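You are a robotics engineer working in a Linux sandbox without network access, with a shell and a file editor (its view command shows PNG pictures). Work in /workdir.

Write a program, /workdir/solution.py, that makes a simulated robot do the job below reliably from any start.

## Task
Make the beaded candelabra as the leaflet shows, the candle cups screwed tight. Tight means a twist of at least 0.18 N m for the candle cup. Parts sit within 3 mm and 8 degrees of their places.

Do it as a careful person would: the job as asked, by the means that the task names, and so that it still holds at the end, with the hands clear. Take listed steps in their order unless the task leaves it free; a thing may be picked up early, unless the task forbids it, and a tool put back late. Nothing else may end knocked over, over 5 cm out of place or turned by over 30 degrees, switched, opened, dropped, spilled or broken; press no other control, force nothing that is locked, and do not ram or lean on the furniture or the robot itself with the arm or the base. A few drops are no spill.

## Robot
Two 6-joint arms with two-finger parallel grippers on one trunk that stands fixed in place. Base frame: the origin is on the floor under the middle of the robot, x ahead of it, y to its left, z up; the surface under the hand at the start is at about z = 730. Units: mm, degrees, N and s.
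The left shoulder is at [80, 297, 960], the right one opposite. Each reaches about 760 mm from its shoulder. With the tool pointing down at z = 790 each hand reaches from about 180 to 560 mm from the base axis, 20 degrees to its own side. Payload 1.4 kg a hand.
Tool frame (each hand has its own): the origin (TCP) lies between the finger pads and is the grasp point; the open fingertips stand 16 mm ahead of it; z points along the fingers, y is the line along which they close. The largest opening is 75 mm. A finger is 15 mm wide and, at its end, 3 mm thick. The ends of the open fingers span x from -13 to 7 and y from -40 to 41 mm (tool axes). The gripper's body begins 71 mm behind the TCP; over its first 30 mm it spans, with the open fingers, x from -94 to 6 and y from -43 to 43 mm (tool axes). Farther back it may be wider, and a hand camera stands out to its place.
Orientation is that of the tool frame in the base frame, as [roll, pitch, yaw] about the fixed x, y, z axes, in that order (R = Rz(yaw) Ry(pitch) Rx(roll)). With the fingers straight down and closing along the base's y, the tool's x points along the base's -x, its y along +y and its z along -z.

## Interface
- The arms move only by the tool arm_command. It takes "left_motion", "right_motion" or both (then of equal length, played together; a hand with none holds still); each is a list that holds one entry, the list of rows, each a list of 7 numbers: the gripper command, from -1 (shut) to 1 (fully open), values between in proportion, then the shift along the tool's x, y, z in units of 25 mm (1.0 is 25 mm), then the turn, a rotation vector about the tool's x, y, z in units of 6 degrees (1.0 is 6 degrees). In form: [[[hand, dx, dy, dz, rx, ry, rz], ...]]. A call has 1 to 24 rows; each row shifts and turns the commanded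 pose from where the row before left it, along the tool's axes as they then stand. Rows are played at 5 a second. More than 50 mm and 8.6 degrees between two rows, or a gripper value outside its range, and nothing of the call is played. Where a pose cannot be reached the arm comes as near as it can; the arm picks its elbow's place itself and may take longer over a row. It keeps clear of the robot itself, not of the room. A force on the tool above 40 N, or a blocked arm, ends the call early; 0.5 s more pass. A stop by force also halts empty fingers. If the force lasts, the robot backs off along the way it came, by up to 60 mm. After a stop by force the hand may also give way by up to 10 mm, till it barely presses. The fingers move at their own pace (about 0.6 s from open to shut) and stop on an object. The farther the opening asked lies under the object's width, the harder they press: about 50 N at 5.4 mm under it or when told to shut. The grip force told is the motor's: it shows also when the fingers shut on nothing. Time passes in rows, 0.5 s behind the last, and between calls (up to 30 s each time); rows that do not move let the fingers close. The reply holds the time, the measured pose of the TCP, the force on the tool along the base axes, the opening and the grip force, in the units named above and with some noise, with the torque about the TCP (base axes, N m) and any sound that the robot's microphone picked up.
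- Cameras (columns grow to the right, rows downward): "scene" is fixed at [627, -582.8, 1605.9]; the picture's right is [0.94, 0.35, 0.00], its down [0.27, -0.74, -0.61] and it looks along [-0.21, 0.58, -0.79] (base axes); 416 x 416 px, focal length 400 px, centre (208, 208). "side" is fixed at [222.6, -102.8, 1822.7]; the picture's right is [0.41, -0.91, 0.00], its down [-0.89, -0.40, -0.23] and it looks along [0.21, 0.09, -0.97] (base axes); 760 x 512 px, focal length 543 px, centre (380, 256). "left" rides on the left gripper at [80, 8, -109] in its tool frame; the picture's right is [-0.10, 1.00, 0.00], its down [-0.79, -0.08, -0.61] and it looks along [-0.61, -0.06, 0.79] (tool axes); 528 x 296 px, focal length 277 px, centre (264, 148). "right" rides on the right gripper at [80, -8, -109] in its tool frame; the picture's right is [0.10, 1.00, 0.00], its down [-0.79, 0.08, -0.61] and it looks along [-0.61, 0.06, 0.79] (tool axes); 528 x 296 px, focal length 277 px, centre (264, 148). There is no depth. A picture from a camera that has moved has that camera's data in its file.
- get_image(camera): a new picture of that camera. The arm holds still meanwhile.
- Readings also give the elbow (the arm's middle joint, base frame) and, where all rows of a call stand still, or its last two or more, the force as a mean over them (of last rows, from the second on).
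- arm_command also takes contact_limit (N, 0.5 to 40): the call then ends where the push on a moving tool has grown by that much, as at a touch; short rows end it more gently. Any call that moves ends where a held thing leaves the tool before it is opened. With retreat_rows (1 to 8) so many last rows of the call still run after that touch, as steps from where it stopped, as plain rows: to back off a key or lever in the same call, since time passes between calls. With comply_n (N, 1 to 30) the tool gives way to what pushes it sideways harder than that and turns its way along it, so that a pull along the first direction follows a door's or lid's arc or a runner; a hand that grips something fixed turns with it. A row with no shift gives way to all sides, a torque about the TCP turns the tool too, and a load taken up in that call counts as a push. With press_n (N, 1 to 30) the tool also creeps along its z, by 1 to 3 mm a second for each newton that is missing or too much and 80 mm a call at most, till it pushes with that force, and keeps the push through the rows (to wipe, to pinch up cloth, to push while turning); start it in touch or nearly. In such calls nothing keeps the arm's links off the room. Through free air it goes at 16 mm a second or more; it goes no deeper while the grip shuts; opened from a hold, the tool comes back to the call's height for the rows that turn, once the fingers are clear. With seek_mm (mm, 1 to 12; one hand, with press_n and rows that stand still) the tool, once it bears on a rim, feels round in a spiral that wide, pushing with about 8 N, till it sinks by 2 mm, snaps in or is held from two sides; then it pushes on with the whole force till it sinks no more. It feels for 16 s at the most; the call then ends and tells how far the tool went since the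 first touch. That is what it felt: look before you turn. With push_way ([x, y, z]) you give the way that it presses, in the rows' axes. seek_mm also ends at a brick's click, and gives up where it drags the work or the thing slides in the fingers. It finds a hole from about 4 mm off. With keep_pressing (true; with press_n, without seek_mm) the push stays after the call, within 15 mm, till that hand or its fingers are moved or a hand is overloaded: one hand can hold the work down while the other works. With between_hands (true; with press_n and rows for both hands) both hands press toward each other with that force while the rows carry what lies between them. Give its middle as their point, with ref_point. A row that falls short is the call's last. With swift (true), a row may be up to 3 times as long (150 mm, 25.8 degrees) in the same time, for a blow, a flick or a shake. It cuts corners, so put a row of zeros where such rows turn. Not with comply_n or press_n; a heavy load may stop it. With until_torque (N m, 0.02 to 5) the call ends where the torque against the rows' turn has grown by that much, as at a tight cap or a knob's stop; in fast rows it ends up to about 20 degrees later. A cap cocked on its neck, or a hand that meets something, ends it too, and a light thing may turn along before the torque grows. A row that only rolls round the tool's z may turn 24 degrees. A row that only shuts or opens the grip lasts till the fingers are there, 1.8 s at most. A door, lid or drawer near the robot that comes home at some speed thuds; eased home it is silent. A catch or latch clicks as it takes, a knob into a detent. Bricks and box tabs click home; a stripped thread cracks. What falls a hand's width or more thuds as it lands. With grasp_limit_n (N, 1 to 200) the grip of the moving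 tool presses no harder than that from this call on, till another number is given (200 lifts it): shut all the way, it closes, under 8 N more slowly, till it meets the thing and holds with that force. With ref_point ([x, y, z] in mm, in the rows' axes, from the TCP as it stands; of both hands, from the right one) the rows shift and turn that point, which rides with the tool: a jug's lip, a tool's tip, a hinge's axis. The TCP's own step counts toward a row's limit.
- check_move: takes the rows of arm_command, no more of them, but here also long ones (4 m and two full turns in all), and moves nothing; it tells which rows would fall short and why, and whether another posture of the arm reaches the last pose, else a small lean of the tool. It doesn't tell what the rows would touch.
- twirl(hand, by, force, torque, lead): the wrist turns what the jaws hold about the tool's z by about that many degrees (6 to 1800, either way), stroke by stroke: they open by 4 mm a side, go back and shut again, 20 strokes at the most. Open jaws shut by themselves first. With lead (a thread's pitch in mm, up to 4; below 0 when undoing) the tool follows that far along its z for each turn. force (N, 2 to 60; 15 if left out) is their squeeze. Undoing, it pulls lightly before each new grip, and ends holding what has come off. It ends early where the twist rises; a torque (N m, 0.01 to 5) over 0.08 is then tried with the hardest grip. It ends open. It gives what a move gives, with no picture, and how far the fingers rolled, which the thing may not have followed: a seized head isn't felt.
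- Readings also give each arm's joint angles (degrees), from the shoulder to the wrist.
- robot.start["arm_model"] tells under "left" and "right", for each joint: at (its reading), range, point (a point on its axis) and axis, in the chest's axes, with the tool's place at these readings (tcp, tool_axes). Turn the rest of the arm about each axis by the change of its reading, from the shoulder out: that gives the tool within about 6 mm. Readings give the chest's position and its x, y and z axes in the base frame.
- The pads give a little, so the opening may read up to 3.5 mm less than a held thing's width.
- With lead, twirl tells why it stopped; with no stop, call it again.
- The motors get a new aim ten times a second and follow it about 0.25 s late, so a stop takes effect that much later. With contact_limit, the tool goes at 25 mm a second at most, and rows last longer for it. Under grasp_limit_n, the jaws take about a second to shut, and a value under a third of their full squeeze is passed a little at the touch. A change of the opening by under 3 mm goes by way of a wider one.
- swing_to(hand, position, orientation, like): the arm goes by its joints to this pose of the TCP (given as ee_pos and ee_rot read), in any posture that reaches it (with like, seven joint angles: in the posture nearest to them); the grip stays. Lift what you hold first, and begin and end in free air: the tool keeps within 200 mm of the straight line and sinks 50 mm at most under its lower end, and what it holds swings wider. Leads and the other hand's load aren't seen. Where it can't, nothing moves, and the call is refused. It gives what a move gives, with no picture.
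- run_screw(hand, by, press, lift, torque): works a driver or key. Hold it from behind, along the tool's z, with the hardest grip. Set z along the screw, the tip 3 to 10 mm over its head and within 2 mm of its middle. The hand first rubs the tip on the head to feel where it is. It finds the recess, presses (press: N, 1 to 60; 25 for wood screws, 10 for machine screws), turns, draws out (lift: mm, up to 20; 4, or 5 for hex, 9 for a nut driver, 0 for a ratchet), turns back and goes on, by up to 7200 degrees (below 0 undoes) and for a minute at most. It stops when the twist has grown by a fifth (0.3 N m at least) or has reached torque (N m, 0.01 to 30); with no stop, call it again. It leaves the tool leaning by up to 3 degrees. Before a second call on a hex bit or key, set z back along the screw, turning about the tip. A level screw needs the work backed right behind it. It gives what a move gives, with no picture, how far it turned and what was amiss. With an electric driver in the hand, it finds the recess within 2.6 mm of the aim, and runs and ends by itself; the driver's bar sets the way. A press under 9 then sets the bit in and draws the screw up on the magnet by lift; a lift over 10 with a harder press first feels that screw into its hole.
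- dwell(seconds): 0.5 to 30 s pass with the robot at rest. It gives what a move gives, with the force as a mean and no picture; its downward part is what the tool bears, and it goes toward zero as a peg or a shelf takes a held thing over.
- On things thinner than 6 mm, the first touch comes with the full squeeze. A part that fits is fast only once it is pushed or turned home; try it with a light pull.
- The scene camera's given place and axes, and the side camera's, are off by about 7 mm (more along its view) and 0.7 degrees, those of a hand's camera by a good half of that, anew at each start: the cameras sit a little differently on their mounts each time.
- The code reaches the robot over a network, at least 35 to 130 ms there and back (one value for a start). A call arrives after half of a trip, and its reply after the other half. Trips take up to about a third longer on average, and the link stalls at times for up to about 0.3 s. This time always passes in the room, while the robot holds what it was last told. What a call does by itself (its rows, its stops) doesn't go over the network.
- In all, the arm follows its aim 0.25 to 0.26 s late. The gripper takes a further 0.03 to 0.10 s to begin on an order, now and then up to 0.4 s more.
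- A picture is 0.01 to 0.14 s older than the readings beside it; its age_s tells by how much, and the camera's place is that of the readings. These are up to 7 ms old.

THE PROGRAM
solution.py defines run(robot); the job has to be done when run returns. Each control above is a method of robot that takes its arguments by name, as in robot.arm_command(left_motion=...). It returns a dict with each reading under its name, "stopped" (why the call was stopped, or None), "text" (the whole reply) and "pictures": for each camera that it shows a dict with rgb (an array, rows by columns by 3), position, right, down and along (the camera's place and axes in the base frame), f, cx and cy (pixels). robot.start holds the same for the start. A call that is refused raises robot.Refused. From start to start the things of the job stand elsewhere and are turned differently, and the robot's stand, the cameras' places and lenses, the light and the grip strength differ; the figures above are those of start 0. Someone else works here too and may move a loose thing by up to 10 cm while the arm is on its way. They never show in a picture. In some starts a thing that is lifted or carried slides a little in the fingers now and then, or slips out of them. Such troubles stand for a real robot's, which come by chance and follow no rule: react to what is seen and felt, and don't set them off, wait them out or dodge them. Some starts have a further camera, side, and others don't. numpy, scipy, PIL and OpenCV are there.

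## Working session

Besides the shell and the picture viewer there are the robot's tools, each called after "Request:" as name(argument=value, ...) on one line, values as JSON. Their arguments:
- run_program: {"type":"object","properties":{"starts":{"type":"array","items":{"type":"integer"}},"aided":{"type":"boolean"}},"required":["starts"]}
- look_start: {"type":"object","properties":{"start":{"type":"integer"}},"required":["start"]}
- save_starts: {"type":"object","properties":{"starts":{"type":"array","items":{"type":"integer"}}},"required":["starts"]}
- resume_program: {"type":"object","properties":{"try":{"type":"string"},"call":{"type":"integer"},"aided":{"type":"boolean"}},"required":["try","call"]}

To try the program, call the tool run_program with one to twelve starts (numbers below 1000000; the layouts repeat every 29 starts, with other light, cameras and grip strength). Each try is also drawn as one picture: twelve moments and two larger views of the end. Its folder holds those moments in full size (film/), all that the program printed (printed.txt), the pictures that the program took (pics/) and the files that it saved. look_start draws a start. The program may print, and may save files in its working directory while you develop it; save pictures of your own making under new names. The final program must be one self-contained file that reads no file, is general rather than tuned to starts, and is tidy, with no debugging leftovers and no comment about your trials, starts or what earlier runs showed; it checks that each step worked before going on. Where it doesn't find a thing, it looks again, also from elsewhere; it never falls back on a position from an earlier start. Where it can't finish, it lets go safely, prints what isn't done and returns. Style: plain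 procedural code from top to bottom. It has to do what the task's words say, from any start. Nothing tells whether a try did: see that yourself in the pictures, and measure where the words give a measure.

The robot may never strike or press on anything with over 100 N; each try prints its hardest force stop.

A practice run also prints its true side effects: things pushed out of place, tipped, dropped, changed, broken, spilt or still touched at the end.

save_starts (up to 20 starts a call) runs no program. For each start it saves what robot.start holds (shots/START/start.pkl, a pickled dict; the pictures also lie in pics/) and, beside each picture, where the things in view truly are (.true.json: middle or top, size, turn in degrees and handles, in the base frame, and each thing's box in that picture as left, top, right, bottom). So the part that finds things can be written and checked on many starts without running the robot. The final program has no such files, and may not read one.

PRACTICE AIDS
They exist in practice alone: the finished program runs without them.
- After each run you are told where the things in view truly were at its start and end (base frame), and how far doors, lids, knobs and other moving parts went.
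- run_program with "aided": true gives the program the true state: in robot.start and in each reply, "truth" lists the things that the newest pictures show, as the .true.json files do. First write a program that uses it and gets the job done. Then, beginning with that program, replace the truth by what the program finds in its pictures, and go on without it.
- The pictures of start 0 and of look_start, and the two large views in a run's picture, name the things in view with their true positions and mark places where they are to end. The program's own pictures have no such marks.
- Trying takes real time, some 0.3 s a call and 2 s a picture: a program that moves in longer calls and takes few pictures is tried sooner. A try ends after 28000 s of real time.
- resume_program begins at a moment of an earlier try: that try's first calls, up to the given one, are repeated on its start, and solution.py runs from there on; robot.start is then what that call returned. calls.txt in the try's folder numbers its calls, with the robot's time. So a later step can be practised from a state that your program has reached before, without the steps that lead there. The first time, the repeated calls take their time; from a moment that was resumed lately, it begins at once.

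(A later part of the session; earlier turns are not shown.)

```bash
cd /workdir && cat dev/job.py
```

```text
# ---------------------------------------------------------------- taking and putting down

def holding(arm, kind):
    return arm.grip == -1 and width(arm) > 1.6 * min(SHAPES[kind].radius, SHAPES[kind].half)


def take(job, way):
    """Take a part as planned. Gives it as held, or None after noting what is different."""
    arm, part = way.arm, way.part
    engage(job, arm)
    arm.grip = jaw_gap(part.kind) / 37.5 - 1
    if travel(job, arm, joints_for(arm, *hover_pose(*way.pose))):
        part.failures += 1
        withdraw(arm, 30, 15)
        return None
    seen = look_closely(job, arm, part)
    job.parts = [other for other in job.parts if other is not part] + [seen] * bool(seen)
    if seen is None:
        search(job, part.centre)
        return None
    pose = grasp_pose(seen, way.heading, way.tilt, way.lift)
    if np.linalg.norm(seen.centre - part.centre) > 7 or abs(seen.axis @ part.axis) < 0.95 or pose is None:
        return None
    p, R = pose
    seen.failures += 1
    if not (line(arm, p + 4 * UP, R, pace=5, contact_limit=min(15 + 5 * seen.failures, 30))
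            or steer(arm, np.zeros(3), p)):
        shut_jaws(arm)
        if holding(arm, part.kind) and width(arm) < 2 * SHAPES[part.kind].radius + 3:
            p, R = pose_now(arm)
            job.parts.pop()
            job.held = SimpleNamespace(kind=part.kind, centre=(seen.centre - p) @ R * [1, 0, 1], axis=seen.axis @ R,
                                       tilt=way.tilt)
            withdraw(arm, 40, 15)
            return job.held
    let_go(job, arm, part.kind, 40, 15)
    return None


def let_go(job, arm, kind, up, back):
    open_jaws(arm, jaw_gap(kind))
    job.held = None
    withdraw(arm, up, back)


def put_down(job, arm, held):
    """Set the held part down where both arms reach it, upright if that can be done; look for it if it is gone."""
    lost_near = np.append(pose_now(arm)[0][:2], TRAY_TOP)
    for _ in range(3):
        if not holding(arm, held.kind):
            break
        see_held(take_view(arm), held)
        pose = plan_put(job, arm, held)
        if pose is None:
            continue
        if travel(job, arm, joints_for(arm, *hover_pose(*pose)), load=24):
            lost_near = np.append(pose_now(arm)[0][:2], TRAY_TOP)
            withdraw(arm, 30, 15)
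            continue
        middle = pose[0] + pose[1] @ held.centre
        lost_near, before = middle, held.axis
        see_held(take_view(arm), held)
        if before @ held.axis < 0.99:
            continue
        line(arm, middle + 8 * UP - pose[1] @ held.centre, pose[1], pace=8)
        sink(arm, 12, 8, pace=2)
        if holding(arm, held.kind):
            p, R = pose_now(arm)
            axis = UP if lean_of(held.kind, R @ held.axis) < 35 else R @ held.axis
            middle = np.append((p + R @ held.centre)[:2], ground(job, middle)[0] + rest_height(held.kind, axis))
            job.parts.append(SimpleNamespace(kind=held.kind, centre=middle, axis=axis, failures=0))
            return let_go(job, arm, held.kind, 40, 15)
    if holding(arm, held.kind):
        sink(arm, pose_now(arm)[0][2] - TABLE, 10)
    let_go(job, arm, held.kind, 40, 15)
    search(job, lost_near)


# ---------------------------------------------------------------- threading

# A hole feels for a rod's tip along this path (ahead, aside and up from the tip), round one probe after another.
WIGGLE = [(4 * np.sin(k * np.pi / 3) - 1, 1.5 * np.sin(k * np.pi / 4.5), -1 - 0.4 * k) for k in range(13)]
PROBES = [(0, 0), (0, 0), (-2.5, 0), (2.5, 0), (0, 1.8), (0, -1.8), (-4.5, 0), (4.5, 0)]


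def feel_for_tip(arm, kind, foot, tip, probe):
    """Wiggle a part's foot on a rod's tip and push it down. Tells whether the rod went into it."""
    for height in (7, 3):
        steer(arm, foot, tip + probe + height * UP)
    p, R = pose_aimed(arm)
    origin, axes = p - 3 * UP, about(2, heading_of(R))
    follow(arm, [(origin + axes @ step, R) for step in WIGGLE], contact_limit=20)
    off = pose_now(arm)[0] + pose_now(arm)[1] @ foot - tip - probe
    line(arm, origin + (off @ axes[:, 0] - 1) * axes[:, 0] - 13 * UP, pace=3, contact_limit=10)
    off = pose_now(arm)[0] + pose_now(arm)[1] @ foot - tip
    deep_enough = 3.5 < -off[2] < 9.5 if kind == "cup" else -off[2] > 7
    return holding(arm, kind) and deep_enough and np.hypot(*off[:2]) < 6.5


def thread(job, arm, held, rod, heading):
    """Bring the held part's hole over a rod and onto it. Gives the tip's place, or None with the part lifted off."""
    form, R = SHAPES[held.kind], attitude(heading, held.tilt)
    over = rod_point(job.base, rod, ROD_TIP[rod] + form.half + 12) - R @ held.centre
    entry = joints_for(arm, over + 12 * UP - 25 * ahead_of(R), R)
    if entry is None:
        entry = joints_for(arm, over + 2 * UP, R)
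    if entry is None or travel(job, arm, entry, load=24) or line(arm, over, R, pace=10):
        return None
    for probe in PROBES:
        if not holding(arm, held.kind):
            return None
        view = take_view(arm)
        if see_held(view, held) < 0.3 or lean_of(held.kind, view.tool[1] @ held.axis) > 8:
            return None
        covers = held_hulls(view, held)
        tip, sure = see_rod(job, view, rod, covers)
        if sure < 0.45 or np.linalg.norm(tip - rod_point(job.base, rod, ROD_TIP[rod])) > 5:
            see_base(job, view, covers)
            tip, sure = see_rod(job, view, rod, covers)
        if sure < 0.3:
            return None
        foot = held.centre - form.half * held.axis * np.sign((R @ held.axis)[2])
        if feel_for_tip(arm, held.kind, foot, tip, about(2, heading) @ [*probe, 0]):
            return tip
        p, R_now = pose_now(arm)
        line(arm, np.append(p[:2], over[2]), pace=6)
        resync(arm)
        steer(arm, foot, tip + 12 * UP)
    return None


def lower(job, arm, held, rod):
    """Take a threaded part down its rod as far as the hand has room, and let it go."""
    p, R = pose_now(arm)
    depths = np.linspace(0, max((p + R @ held.centre)[2] - seat_height(job, held.kind, rod) - 1, 0), 30)
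    gaps = clearance([(p - depth * UP, R) for depth in depths], hand_spheres(jaw_gap(held.kind)),
                     obstacles(job, but=rod))
    depth = depths[max(np.cumprod(gaps > min(4, gaps[0] - 1)).sum() - 1, 0)]
    if depth > 1.5:
        sink(arm, depth, 12)
    let_go(job, arm, held.kind, 5, 35)


# ---------------------------------------------------------------- screwing

TIGHT = 0.25
CUP_GAP = 38


def stroke_plan(job, arm, rod, tilt, offset, heading):
    """The run of headings round one at which the hand can hold a cup on its rod, in falling order."""
    heights = seat_height(job, "cup", rod) + np.array([-1, 6])
    spheres, boxes, run = hand_spheres(CUP_GAP), obstacles(job, but=rod), []
    for way in (1, -1):
        for count in range(way < 0, 9):
            poses = [rod_pose(job, rod, height, heading + 8 * way * count, tilt, offset) for height in heights]
            if not reachable(arm, poses) or clearance(poses, spheres, boxes).min() < 4:
                break
            run.append(heading + 8 * way * count)
    return sorted(run, reverse=True)


def turn_cup(arm, place, heading, tilt, offset, pace=8, **options):
    """Carry the hand round a cup's axis to a heading, ending with the cup's middle at the height of place."""
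    p, R = pose_aimed(arm)
    count = int(abs(heading - heading_of(R)) / pace + 0.9) or 1
    headings = np.linspace(heading_of(R), heading, count + 1)[1:]
    heights = np.linspace(p[2] + offset[2], place[2], count + 1)[1:]
    return follow(arm, [(np.append(place[:2], height) - about(2, other) @ offset, attitude(other, tilt))
                        for other, height in zip(headings, heights)], **options)


def screw(job, arm, held, rod):
    """Turn a cup that sits on its thread, stroke by stroke, until it twice resists the tightening torque."""
    p, R = pose_now(arm)
    place, heading = p + R @ held.centre, heading_of(R)
    offset = (place - p) @ about(2, heading)
    end = min(stroke_plan(job, arm, rod, held.tilt, offset, heading), default=heading)
    turn_cup(arm, place - 3 * UP, end, held.tilt, offset, until_torque=TIGHT)
    turned = heading - heading_of(pose_now(arm)[1])
    open_jaws(arm, CUP_GAP)
    job.held = None
    turn_cup(arm, place, heading, held.tilt, offset)
    radial = bearing(arm, place)
    choices = [(tilt, grip_offset("cup", UP, tilt)) for tilt in TILTS[:-2]]
    run, tilt, offset = max(((stroke_plan(job, arm, rod, *choice, radial), *choice) for choice in choices),
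                            key=lambda plan: len(plan[0]) - abs(plan[1] - held.tilt) / 30)
    line(arm, place - about(2, radial) @ offset, attitude(radial, tilt))
    seen = sighting(take_view(arm), "cup", place, reach=8)
    on_rod = seen is not None and seen.score > 0.5
    if on_rod:
        place = fuse([seen], place, [3, 3, 1])
    stops, tight = 0, False
    while on_rod and len(run) > 2 and turned < 1900 and stops < 5 and not tight:
        level = place - min(turned / 360, 4) * UP
        turn_cup(arm, level, run[0], tilt, offset)
        shut_jaws(arm)
        if not holding(arm, "cup"):
            break
        heading = heading_of(pose_now(arm)[1])
        pace = 8 if turned + run[0] - run[-1] < 1260 else 4
        halt = turn_cup(arm, level - 2 * UP, run[-1], tilt, offset, pace, until_torque=TIGHT)
        angle = heading - heading_of(pose_now(arm)[1])
        turned += angle
        stops = stops + 1 if halt else 0
        tight = stops > 1 and "torque" in halt and angle < 25 and turned > 1000
        open_jaws(arm, CUP_GAP)
    turn_cup(arm, place - 2 * UP, radial, tilt, offset)
    withdraw(arm, 10, 35)
    return tight


# ---------------------------------------------------------------- the job

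def inspect(job, arm, kind, rod):
    """How far above its place a part shows on a rod, from here or else from elsewhere; None if it doesn't."""
    radial = bearing(arm, rod_point(job.base, rod, 0))
    for swerve in (None, 0, 25, -25):
        if swerve is not None:
            R = attitude(radial + swerve, 35)
            pose = rod_point(job.base, rod, seat_height(job, kind, rod) + 25) - 65 * ahead_of(R), R
            if not reachable(arm, [pose]) or clearance([pose], hand_spheres(width(arm)), obstacles(job)) < 8:
                continue
            travel(job, arm, joints_for(arm, *pose))
        view = take_view(arm)
        if kind == "cup" or swerve is not None:
            see_base(job, view, hulls_of(view.camera, SHAPES[kind].solids,
                                         rod_point(job.base, rod, seat_height(job, kind, rod))))
        height = height_seen(job, view, kind, rod)
        if height is not None:
            return height
    return None


def push_home(job, way, rod, height):
    """Take hold again of a part that hangs on its rod, and bring it down."""
    arm, kind = way.arm, way.part.kind
    offset = grip_offset(kind, UP, way.tilt)
    p, R = rod_pose(job, rod, seat_height(job, kind, rod) + height, way.onto.heading, way.tilt, offset)
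    entry = joints_for(arm, p - 35 * ahead_of(R), R)
    if entry is not None and not (travel(job, arm, entry) or line(arm, p, R, pace=5, contact_limit=15)):
        shut_jaws(arm)
        lower(job, arm, SimpleNamespace(kind=kind, centre=attitude(0, way.tilt).T @ offset), rod)
    else:
        withdraw(arm, 5, 35)


def fit_part(job, kind, rod):
    """Get one part of this kind to its place on a rod. Tells whether it is there."""
    searches = 0
    for _ in range(16):
        way = plan_direct(job, kind, rod) or plan_shift(job, [part for part in job.parts if part.kind == kind])
        if way is None:
            if searches == 2:
                return False
            searches, job.parts = searches + 1, [part for part in job.parts if part.kind != kind]
            search(job, rod_point(job.base, rod, TRAY_TOP))
            continue
        arm, held = way.arm, take(job, way)
        if held is None:
            continue
        if way.onto is None or thread(job, arm, held, rod, way.onto.heading) is None:
            put_down(job, arm, held)
            continue
        if kind == "cup":
            fast = screw(job, arm, held, rod)
        else:
            lower(job, arm, held, rod)
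            fast = True
        height = inspect(job, arm, kind, rod)
        if height is None:
            search(job, rod_point(job.base, rod, TRAY_TOP))
            if kind not in missing(job):
                continue
        elif height > 6 and kind != "cup":
            push_home(job, way, rod, height)
            height = inspect(job, arm, kind, rod)
        job.stacks[rod].append(kind)
        return fast and (height or 0) < 6
    return False


def clear_the_way(job):
    """Bring out the parts that the hands couldn't get at later on."""
    for _ in range(6):
        way = plan_shift(job, [part for part in job.parts if hemmed_in(job, part)])
        if way is None:
            return
        held = take(job, way)
        if held:
            put_down(job, way.arm, held)


def run(robot):
    job = SimpleNamespace(arms=[make_arm(robot, name) for name in ("left", "right")], busy=None, held=None,
                          stacks={rod: [] for rod in ROD_TIP}, letdowns=[])
    if not any(calibrate(job, survey(job, shift)) for shift in (0, 1, -1)):
        print("Not done: the candelabra's base was not found, so nothing is assembled.")
        return
    clear_the_way(job)
    steps = list(STEPS)
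    while steps and fit_part(job, *steps[0]):
        steps.pop(0)
    engage(job, None)
    names = {1: "left", 0: "middle", -1: "right"}
    if steps:
        print("Not done:", ", ".join(f"{kind} on the {names[rod]} rod" for kind, rod in steps))
    else:
        print("Done: all parts are on their rods, and the three cups are tight.")
```

```bash
cd /workdir && cat dev/plan.py dev/sv.py
```

```text
# ---------------------------------------------------------------- keeping clear

def hand_spheres(opening, load=0):
    """The gripper, its camera, the wrist and a load of this radius as spheres in the tool frame."""
    spheres = [(80, 0, -109, 15), (60, 0, -107, 12), (40, 0, -105, 12), (20, 0, -103, 12), (1.5, 0, 10, load)]
    spheres += [(x, y, z, 16) for x in (-79, -55, -32, -8) for y in (-28, 0, 28) for z in (-80, -95)]
    spheres += [(-44, 0, z, 42) for z in (-125, -160, -200, -240)]
    for z in (13, 8, 2, -5, -13, -22, -32, -44, -57):
        r = max(np.interp(z, [-56, -10, 15], [12, 3.5, 1]), 2)
        front = np.interp(z, [-38, -34, 15], [-60, -42, -5])
        for x in np.linspace(front + r, 6 - r, int((6 - front) / (2.2 * r)) + 1):
            spheres += [(x, side * (opening / 2 + r), z, r) for side in (1, -1)]
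    spheres = np.array(spheres, float)
    return spheres[spheres[:, 3] > 0]


def stack_top(job, rod):
    return COLLAR_TOP + sum(2 * SHAPES[kind].half for kind in job.stacks[rod])


def obstacles(job, but=None):
    """All that stands on the table but one part or one rod's stack, as upright rounded boxes:
    x, y, yaw, half length, half width, rounding and top."""
    def box(frame, x, y, *size):
        return *on_base(frame, [x, y, 0])[:2], frame[2], *size

    front, right, left = job.leaflet
    boxes = [box(job.tray, 0, 0, *TRAY, 0, TRAY_TOP), box(job.base, 0, 0, *BASE, 0, BASE_TOP)]
    for side in (1, -1):
        boxes.append(box(job.tray, side * (TRAY[0] - 2), 0, 2, TRAY[1], 0, RIM_TOP))
        boxes.append(box(job.tray, 0, side * (TRAY[1] - 2), TRAY[0], 2, 0, RIM_TOP))
    for back, top in ((0, 750), (12, 800), (25, 860), (40, 920), (55, 1040)):
        boxes.append(box(job.tray, front + back + 100, (left + right) / 2, 100, (left - right) / 2, 0, top))
    for rod, stack in job.stacks.items():
        boxes.append(box(job.base, 0, rod * ROD_SPACING, 0, 0, ROD_RADIUS, ROD_TIP[rod]))
        if rod != but and stack:
            radius = max(SHAPES[kind].radius for kind in stack)
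            boxes.append(box(job.base, 0, rod * ROD_SPACING, 0, 0, radius, stack_top(job, rod)))
    for part in job.parts:
        if part is not but:
            form = SHAPES[part.kind]
            radius = form.radius if abs(part.axis[2]) > 0.9 else np.hypot(form.radius, form.half)
            boxes.append((*part.centre[:2], 0, 0, 0, radius, part.centre[2] + rest_height(part.kind, -part.axis)))
    return np.array(boxes, float)


def clearance(poses, spheres, boxes):
    """For each pose of the tool, the least gap between its spheres and the boxes or the bounds of the work space."""
    p, R = (np.array(column) for column in zip(*poses))
    x, y, z = np.moveaxis(p[:, None] + spheres[:, :3] @ np.swapaxes(R, 1, 2), -1, 0)
    gaps = np.where(z < 930, np.minimum(x - 140, 570 - np.abs(y)), 100)
    for bx, by, yaw, length, breadth, rounding, top in boxes:
        c, s = np.cos(np.radians(yaw)), np.sin(np.radians(yaw))
        beside = np.hypot(np.maximum(np.abs(c * (x - bx) + s * (y - by)) - length, 0),
                          np.maximum(np.abs(c * (y - by) - s * (x - bx)) - breadth, 0))
        gaps = np.minimum(gaps, np.hypot(np.maximum(beside - rounding, 0), np.maximum(z - top, 0)))
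    return (gaps - spheres[:, 3]).min(-1)


def bearing(arm, place):
    return np.degrees(np.arctan2(place[1] - arm.shoulder[1], place[0] - arm.shoulder[0]))


def raised(arm, q):
    """Joint readings for the same attitude above everything, drawn back as far as the reach demands."""
    p, R = true_pose(arm, q, arm.errors)
    inward = about(2, bearing(arm, p))[:, 0]
    ways = (joints_for(arm, np.append(p[:2], max(p[2], height)) - back * inward, R)
            for height in (965, 900, 850) for back in range(0, 160, 25))
    return next((way for way in ways if way is not None), q)


def travel(job, arm, q, load=0):
    """Swing to joint readings by the first route that keeps clear, else by the clearest."""
    start, spheres, boxes = inverse(arm, *arm.aim), hand_spheres(width(arm), load), obstacles(job)
    first, last = raised(arm, start), raised(arm, q)
    routes = []
    for stops in ([q], [(start + first) / 2, q], [(q + last) / 2, q], [first, q], [last, q], [first, last, q]):
        path = np.concatenate([np.linspace(a, b, 25) for a, b in zip([start] + stops, stops)])
        p, R = true_pose(arm, path, arm.errors)
        gaps = np.minimum(clearance(zip(p, R), spheres, boxes), p[:, 2] - TABLE - 25)
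        gone = np.append(0, np.cumsum(np.linalg.norm(np.diff(p, axis=0), axis=1)))
        wanted = np.minimum(20, np.minimum(gaps[0] - 4 + 0.15 * gone, gaps[-1] - 4 + 0.15 * (gone[-1] - gone)))
        routes.append((min((gaps - wanted).min(), 0), stops))
        if routes[-1][0] == 0:
            break
    for stop in max(routes, key=lambda route: route[0])[1]:
        halt = swing(arm, stop)
        if halt:
            return halt
    return None


# ---------------------------------------------------------------- choosing how to take and bring a part

# The leaflet's steps, as parts and their rods (1 left, 0 middle, -1 right).
STEPS = [("blue", 1), ("blue", -1), ("green", 0), ("white", 1), ("white", -1), ("white", 0),
         ("orange", 1), ("orange", -1), ("red", 0), ("orange", 0), ("red", 0), ("blue", 0),
         ("dish", 1), ("dish", -1), ("dish", 0), ("cup", 1), ("cup", -1), ("cup", 0)]
CUP_SEAT = 7.5
TILTS = (20, 26, 32, 38, 43, 47, 50, 53, 56)
BACK_TILTS = (-40, -33)
HEADING_STEPS = (0, 12, -12, 24, -24, 36, -36, 50, -50, 65, -65, 80, -80)


def jaw_gap(kind):
    return 2 * SHAPES[kind].radius + 15


def grip_offset(kind, axis, tilt, lift=0):
    """Where a part's middle lies from the TCP, in the axes of a tool of heading 0 that keeps its fingertips and
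    camera off the floor, and lift mm more; None if the pads can't reach down to it so."""
    c, s = np.cos(np.radians(tilt)), np.sin(np.radians(tilt))
    hold = SHAPES[kind].hold * axis
    tips = 15.5 * c + 6.5 * abs(s)
    height = max(tips + 1.5, 80 * s - 109 * c + 16) + lift - rest_height(kind, axis) - hold[2]
    if height - tips > 2:
        return None
    offset = attitude(0, tilt) @ [1.5, 0, np.clip((height - 1.5 * s) / c, 7, 14)]
    offset[2] = min(offset[2], -height)
    return offset - hold


def grasp_pose(part, heading, tilt, lift):
    offset = grip_offset(part.kind, part.axis @ about(2, heading), tilt, lift)
    return None if offset is None else (part.centre - about(2, heading) @ offset, attitude(heading, tilt))


def hover_pose(p, R):
    return p + 40 * UP - 15 * ahead_of(R), R


def effort(tilt, swerve, gap):
    """A cost for a way of holding the tool: steep or flat, turned aside, or close to other things."""
    return abs(tilt - 35) / 12 + (swerve / 40) ** 2 + max(12 - gap, 0) ** 2 / 25 + 30 * (gap < 0.5)


def reachable(arm, poses):
    return all(joints_for(arm, p, R, margin=1) is not None for p, R in poses)


def grasps(job, arm, part, tilt, headings, lifts):
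    """Ways of this arm to take a part at a tilt, the cheapest first."""
    boxes = obstacles(job, but=part)
    boxes = boxes[boxes[:, -1] > ground(job, part.centre)[0] + 1]
    radial = bearing(arm, part.centre)
    ways = [SimpleNamespace(arm=arm, part=part, heading=heading, tilt=tilt, lift=lift,
                            pose=grasp_pose(part, heading, tilt, lift))
            for heading in headings for lift in lifts]
    ways = [way for way in ways if way.pose and within_limits(inverse(arm, *way.pose), -3)]
    if not ways:
        return
    spheres = hand_spheres(jaw_gap(part.kind))
    gaps = np.minimum(clearance([way.pose for way in ways], spheres, boxes),
                      clearance([hover_pose(*way.pose) for way in ways], spheres, boxes))
    for way, gap in zip(ways, gaps):
        way.cost = effort(tilt, (way.heading - radial + 180) % 360 - 180, gap) + way.lift / 2
    for way in sorted(ways, key=lambda way: way.cost):
        if way.cost < 30 and reachable(arm, [way.pose, hover_pose(*way.pose)]):
            yield way


def seat_height(job, kind, rod):
    """Height of a part's middle once it is in its place."""
    return ROD_TIP[rod] + CUP_SEAT if kind == "cup" else stack_top(job, rod) + SHAPES[kind].half


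def rod_pose(job, rod, height, heading, tilt, offset):
    return rod_point(job.base, rod, height) - about(2, heading) @ offset, attitude(heading, tilt)


def threading(job, arm, kind, rod, tilt):
    """The cheapest way of this arm to bring a part held at this tilt down a rod, or None."""
    offset, radial = grip_offset(kind, UP, tilt), bearing(arm, rod_point(job.base, rod, 0))
    if offset is None:
        return None
    top = ROD_TIP[rod] + SHAPES[kind].half
    heights = (top + 14, top, max(top - 25, seat_height(job, kind, rod)))
    spheres, boxes, ways = hand_spheres(jaw_gap(kind)), obstacles(job, but=rod), []
    for swerve in HEADING_STEPS[:9]:
        poses = [rod_pose(job, rod, height, radial + swerve, tilt, offset) for height in heights]
        if kind == "cup":
            poses.append(rod_pose(job, rod, heights[-1], radial + swerve - 40, tilt, offset))
        if within_limits(inverse(arm, *poses[0]), -3):
            ways.append(SimpleNamespace(heading=radial + swerve, poses=poses,
                                        cost=effort(tilt, swerve, clearance(poses, spheres, boxes).min() + 2)))
    ways = sorted((way for way in ways if way.cost < 30), key=lambda way: way.cost)
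    return next((way for way in ways if reachable(arm, way.poses)), None)


def awkwardness(kind, axis):
    """A cost for letting a part go with this axis: it comes to stand, lies, stands on its head, or tumbles."""
    lean = lean_of(kind, axis)
    if lean < (10 if kind == "cup" else 20):
        return lean / 8
    if abs(lean - 90) < 10:
        return 15 + abs(lean - 90) / 8
    return 30 if lean > 170 else 60


def plan_direct(job, kind, rod):
    """The cheapest way to take a standing part of this kind straight to the rod, or None."""
    plans = []
    for arm, tilt in itertools.product(job.arms, TILTS):
        onto = threading(job, arm, kind, rod, tilt)
        for part in job.parts if onto else []:
            if part.kind == kind and lean_of(kind, part.axis) < 10:
                headings = bearing(arm, part.centre) + np.array(HEADING_STEPS)
                way = next(grasps(job, arm, part, tilt, headings, (0, 5) if SHAPES[kind].hold > 2 else (0,)), None)
                if way:
                    way.onto = onto
                    way.cost += onto.cost + 0.5 * (arm is not job.busy) - rod * part.centre[1] / 100 + 5 * part.failures
                    plans.append(way)
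    return min(plans, key=lambda way: way.cost, default=None)


def plan_shift(job, parts):
    """The cheapest way to take one of these parts in order to stand it up or bring it nearer, or None."""
    plans = []
    for part, arm in itertools.product(parts, job.arms):
        lying = abs(part.axis[2]) < 0.85
        headings = bearing(arm, part.centre) + np.arange(-84, 85, 6)
        if lying:
            headings = np.degrees(np.arctan2(part.axis[1], part.axis[0])) + np.array([0, 90, 180, 270])
        for tilt in TILTS + BACK_TILTS:
            for way in itertools.islice(grasps(job, arm, part, tilt, headings, (0, 2, 5, 8, 11, 13.5)), 4 if lying else 1):
                held = part.axis @ way.pose[1]
                way.cost += 5 * part.failures + min(awkwardness(part.kind, attitude(0, other) @ held)
                                                    for other in TILTS[:-2] + BACK_TILTS)
                way.onto = None
                plans.append(way)
    return min(plans, key=lambda way: way.cost, default=None)


def hemmed_in(job, part):
    """Whether the growing stacks would bar the way to a part before its turn comes."""
    last = max(index for index, (kind, _) in enumerate(STEPS) if kind == part.kind)
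    stacks = {rod: [kind for kind, other in STEPS[:last] if other == rod] for rod in ROD_TIP}
    later = SimpleNamespace(**{**vars(job), "stacks": stacks, "parts": [part]})
    ways = (way for arm in job.arms for tilt in TILTS
            for way in grasps(later, arm, part, tilt, bearing(arm, part.centre) + np.array(HEADING_STEPS), (0, 5)))
    return not any(way.cost < 7 for way in ways)


def plan_put(job, arm, held):
    """The best pose in which to set the held part down within both arms' reach, or None."""
    spots = [np.array([x, y, 0.0]) for x in range(310, 480, 20) for y in range(-200, 201, 25)]
    spots = [spot for spot in spots if ground(job, spot)[1] > 38
             and all(np.hypot(*(spot - part.centre)[:2]) > 60 for part in job.parts)]
    ways = []
    for tilt in sorted({*TILTS[:-2], *BACK_TILTS, min(held.tilt, 53)}):
        cost = awkwardness(held.kind, attitude(0, tilt) @ held.axis)
        for spot, swerve in itertools.product(spots, range(-90, 91, 30)):
            R = attitude(bearing(arm, spot) + swerve, tilt)
            foot = -R @ held.axis
            askew = 1 - (foot[0] if held.kind == "cup" or held.kind == "dish" else abs(foot[0]))
            ways.append((cost + 4 * askew * (abs(foot[2]) < 0.5) + (swerve / 60) ** 2 + abs(spot[1]) / 80
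                         + abs(spot[0] - 390) / 150, spot, R))
    spheres, boxes = hand_spheres(jaw_gap(held.kind)), obstacles(job)
    for _, spot, R in sorted(ways, key=lambda way: way[0]):
        floor = ground(job, spot)[0]
        pose = (spot + (floor + rest_height(held.kind, R @ held.axis)) * UP - R @ held.centre, R)
        poses = [pose, hover_pose(*pose)]
        if reachable(arm, poses) and clearance(poses, spheres, boxes[boxes[:, -1] > floor + 1]).min() > 6:
            return pose
    return None


# ---------------------------------------------------------------- looking

# Looks over the table by the left hand (mirrored for the right): swing and reach
# from the shoulder, height, heading and tilt.
SURVEY = [(25, 250, 960, 18, 0), (12, 430, 950, 20, 18), (15, 430, 900, -35, 25), (0, 460, 950, -55, 24),
          (-3, 500, 960, 2, 24), (-25, 490, 960, -5, 22), (-44, 470, 960, -2, 26), (-32, 390, 960, -32, 6),
          (-28, 360, 880, -25, 32), (-12, 320, 880, 14, 20), (-45, 290, 950, -62, 0), (-15, 230, 950, -10, 0),
          (10, 300, 930, -60, 0)]
OUTSKIRTS = [(35, 380, 950, 50, 10), (20, 490, 950, 20, 25), (-15, 520, 960, -45, 35), (-60, 260, 940, -110, 0),
             (-20, 200, 900, -80, 0)]
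PARKED = (22, 290, 960, 22, 5)
THREAD = [(2.7, -12), (2.7, -1), (1.7, 0)]


def station(arm, swing_angle, reach, height, heading, tilt):
    p = about(2, swing_angle * arm.side) @ [reach, 0, height] + arm.shoulder * [1, 1, 0]
    return inverse(arm, p, attitude(heading * arm.side, tilt))


def survey(job, shift):
    """Views of the whole table from both hands; shift varies the places they are taken from."""
    views = []
    for arm in job.arms:
        swing(arm, station(arm, *PARKED))
    for arm in job.arms:
        for stop in SURVEY:
            swing(arm, station(arm, *np.add(stop, [4 * shift, -15 * shift, 5 * shift, 8 * shift, 0])))
            views.append(take_view(arm))
        swing(arm, station(arm, *PARKED))
    return views


def engage(job, arm):
    """Give the table to this arm, and park the other."""
    if job.busy and job.busy is not arm:
        travel(job, job.busy, station(job.busy, *PARKED))
    job.busy = arm


def candelabra_hulls(job, camera, base=None):
    """Hulls of the collars, the rods and all that is on them."""
    hulls, base = [], job.base if base is None else base
    for rod, stack in job.stacks.items():
        height = COLLAR_TOP
        hulls += hulls_of(camera, SHAPES["collar"].solids, rod_point(base, rod, height - SHAPES["collar"].half))
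        for kind in stack:
            middle = ROD_TIP[rod] + CUP_SEAT if kind == "cup" else height + SHAPES[kind].half
            hulls += hulls_of(camera, SHAPES[kind].solids, rod_point(base, rod, middle))
            height = middle + SHAPES[kind].half
        if "dish" not in stack:
            shank = [(ROD_RADIUS, min(height - ROD_TIP[rod], -13)), (ROD_RADIUS, -12)]
            hulls += hulls_of(camera, [shank, THREAD], rod_point(base, rod, ROD_TIP[rod]))
    return hulls


def missing(job):
    """How many parts of each kind are neither on a rod nor known to lie somewhere."""
    have = [part.kind for part in job.parts] + [kind for stack in job.stacks.values() for kind in stack]
    return {kind: count - have.count(kind) for kind, count in NEEDED.items() if count > have.count(kind)}


def search(job, near):
    """Look for the missing parts, first from where a place shows best, then from everywhere else."""
    def remoteness(stop):
        camera = camera_pose(*stop, stop[0].errors)
        aside = (np.abs(project(camera, near) - [PRINCIPAL[0], 70]) / [PRINCIPAL[0], 90]).max()
        return np.linalg.norm(near - camera[0]) + 300 * max(aside, 0.5) + 60 * (stop[0] is not job.busy)

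    stops = sorted(((arm, station(arm, *stop)) for arm in job.arms for stop in SURVEY), key=remoteness)
    outer = [(arm, station(arm, *stop)) for arm in job.arms for stop in OUTSKIRTS]
    views = []
    for batch in (stops[:3], stops[3:8], stops[8:], outer):
        for arm, q in sorted(batch, key=lambda stop: (stop[0] is not job.busy, stop[1][0])):
            engage(job, arm)
            arm.grip = 1.0
            travel(job, arm, q)
            views.append(take_view(arm))
            for hull in candelabra_hulls(job, views[-1].camera):
                blot(views[-1], project(views[-1].camera, hull))
        find_parts(job, views, missing(job), any_lie=True)
        if not missing(job):
            return


def look_closely(job, arm, part):
    """The part as the hand's camera now shows it, near where it was last seen; None if it isn't there."""
    seen = identify(job, [take_view(arm)], part.kind, part.centre)
    if seen is None or seen.score < (0.35 if letdowns(job, part.centre) else 0.5):
        job.letdowns.append(part.centre)
        return None
    if np.linalg.norm(seen.centre - part.centre) < 7:
        seen.centre = fuse(seen.sightings, np.append(part.centre[:2], seen.centre[2]), [1.2, 1.2, 1])
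    seen.failures = part.failures
    return seen


def held_hulls(view, held):
    p, R = view.tool
    return hulls_of(view.camera, SHAPES[held.kind].solids, p + R @ held.centre, R @ held.axis)


def see_held(view, held):
    """Correct where the held part sits in the tool frame, and its axis. Tells how sure the picture is of it."""
    p, R = view.tool
    centre, axis = p + R @ held.centre, R @ held.axis
    leans = [lean * way for lean in (15, 30, 50) for way in CIRCLE[::6] @ about(2, heading_of(R)).T]
    doubt = 0.15 if held.kind == "white" else 0.05
    tries = [(axis, 3, 0), (axis, 10, doubt / 2)] + [(turn(lean) @ axis, 10, doubt) for lean in leans]
    tries = [(match(view, held.kind, centre, other, reach), other, cost) for other, reach, cost in tries]
    tries = [(found[0] - cost, found[1], other, cost) for found, other, cost in tries if found]
    if not tries:
        return 0
    score, place, axis, slid = max(tries, key=lambda trial: trial[0])
    points, ways = (np.concatenate(column) for column in zip(*outline(view.camera, held.kind, place, axis)))
    directions = frame_of((place - view.camera[0]) / np.linalg.norm(place - view.camera[0])).T
    motions = np.concatenate([slides(points, directions), spins(points, place, np.eye(3)[:2])])
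    step = fit_edges(view, points, ways, motions, [3, 3, 3, 6, 6] if slid else [3, 3, 1.5, 2, 2])[0]
    held.centre, held.axis = (place + step[:3] @ directions - p) @ R, turn([*step[3:], 0]) @ axis @ R
    return score


def see_rod(job, view, rod, covers):
    """Where a rod's tip is as this view shows the candelabra, and how sure the picture is of it."""
    tip = rod_point(job.base, rod, ROD_TIP[rod])
    points, ways = silhouette(view.camera, candelabra_hulls(job, view.camera), covers)
    pixels, normals = drawn(view.camera, points, ways)
    shifts = shifts_within(10)
    scores = edge_score(view, pixels[:, None] + shifts, normals, sample(view.free, pixels[:, None] + shifts))
    move = shifted(view, tip, shifts[scores.argmax()]) - tip
    motions = np.concatenate([slides(points), spins(points, tip)])
    step = fit_edges(view, points + move, ways, motions, [1, 1, 1, 0.2, 0.2, 0.4])[0]
    return tip + move + step[:3], scores.max()


def see_base(job, view, covers=()):
    """Follow the base, which forces on the rods can shift and turn, if this view shows it elsewhere."""
    def best_near(base, steps):
        points, ways = silhouette(view.camera, candelabra_hulls(job, view.camera, base), covers)
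        normals, local = drawn(view.camera, points, ways)[1], off_base(base, points)
        shifts, found = np.array([(x, y, 0) for x in steps for y in steps]), []
        for yaw in steps:
            pixels = project(view.camera, on_base(base + yaw * UP, local)[:, None] + shifts)
            scores = edge_score(view, pixels, normals, sample(view.free, pixels))
            found.append((scores.max(), base + shifts[scores.argmax()] + yaw * UP))
        return max(found, key=lambda trial: trial[0])

    score, base = best_near(best_near(job.base, np.linspace(-15, 15, 21))[1], np.linspace(-3, 3, 13))
    if score > max(0.35, 1.1 * best_near(job.base, np.linspace(-1, 1, 5))[0]):
        job.base = base
    return score


def height_seen(job, view, kind, rod):
    """How far above its place a part shows on a rod, or None if it doesn't show there."""
    seat = seat_height(job, kind, rod)
    heights = np.arange(seat, ROD_TIP[rod] + SHAPES[kind].half, 4)
    found = [match(view, kind, rod_point(job.base, rod, height)) for height in heights]
    score, centre = max((trial for trial in found if trial), key=lambda trial: trial[0], default=(0, None))
    view.score = score
    return centre[2] - seat if score > 0.35 else None
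```

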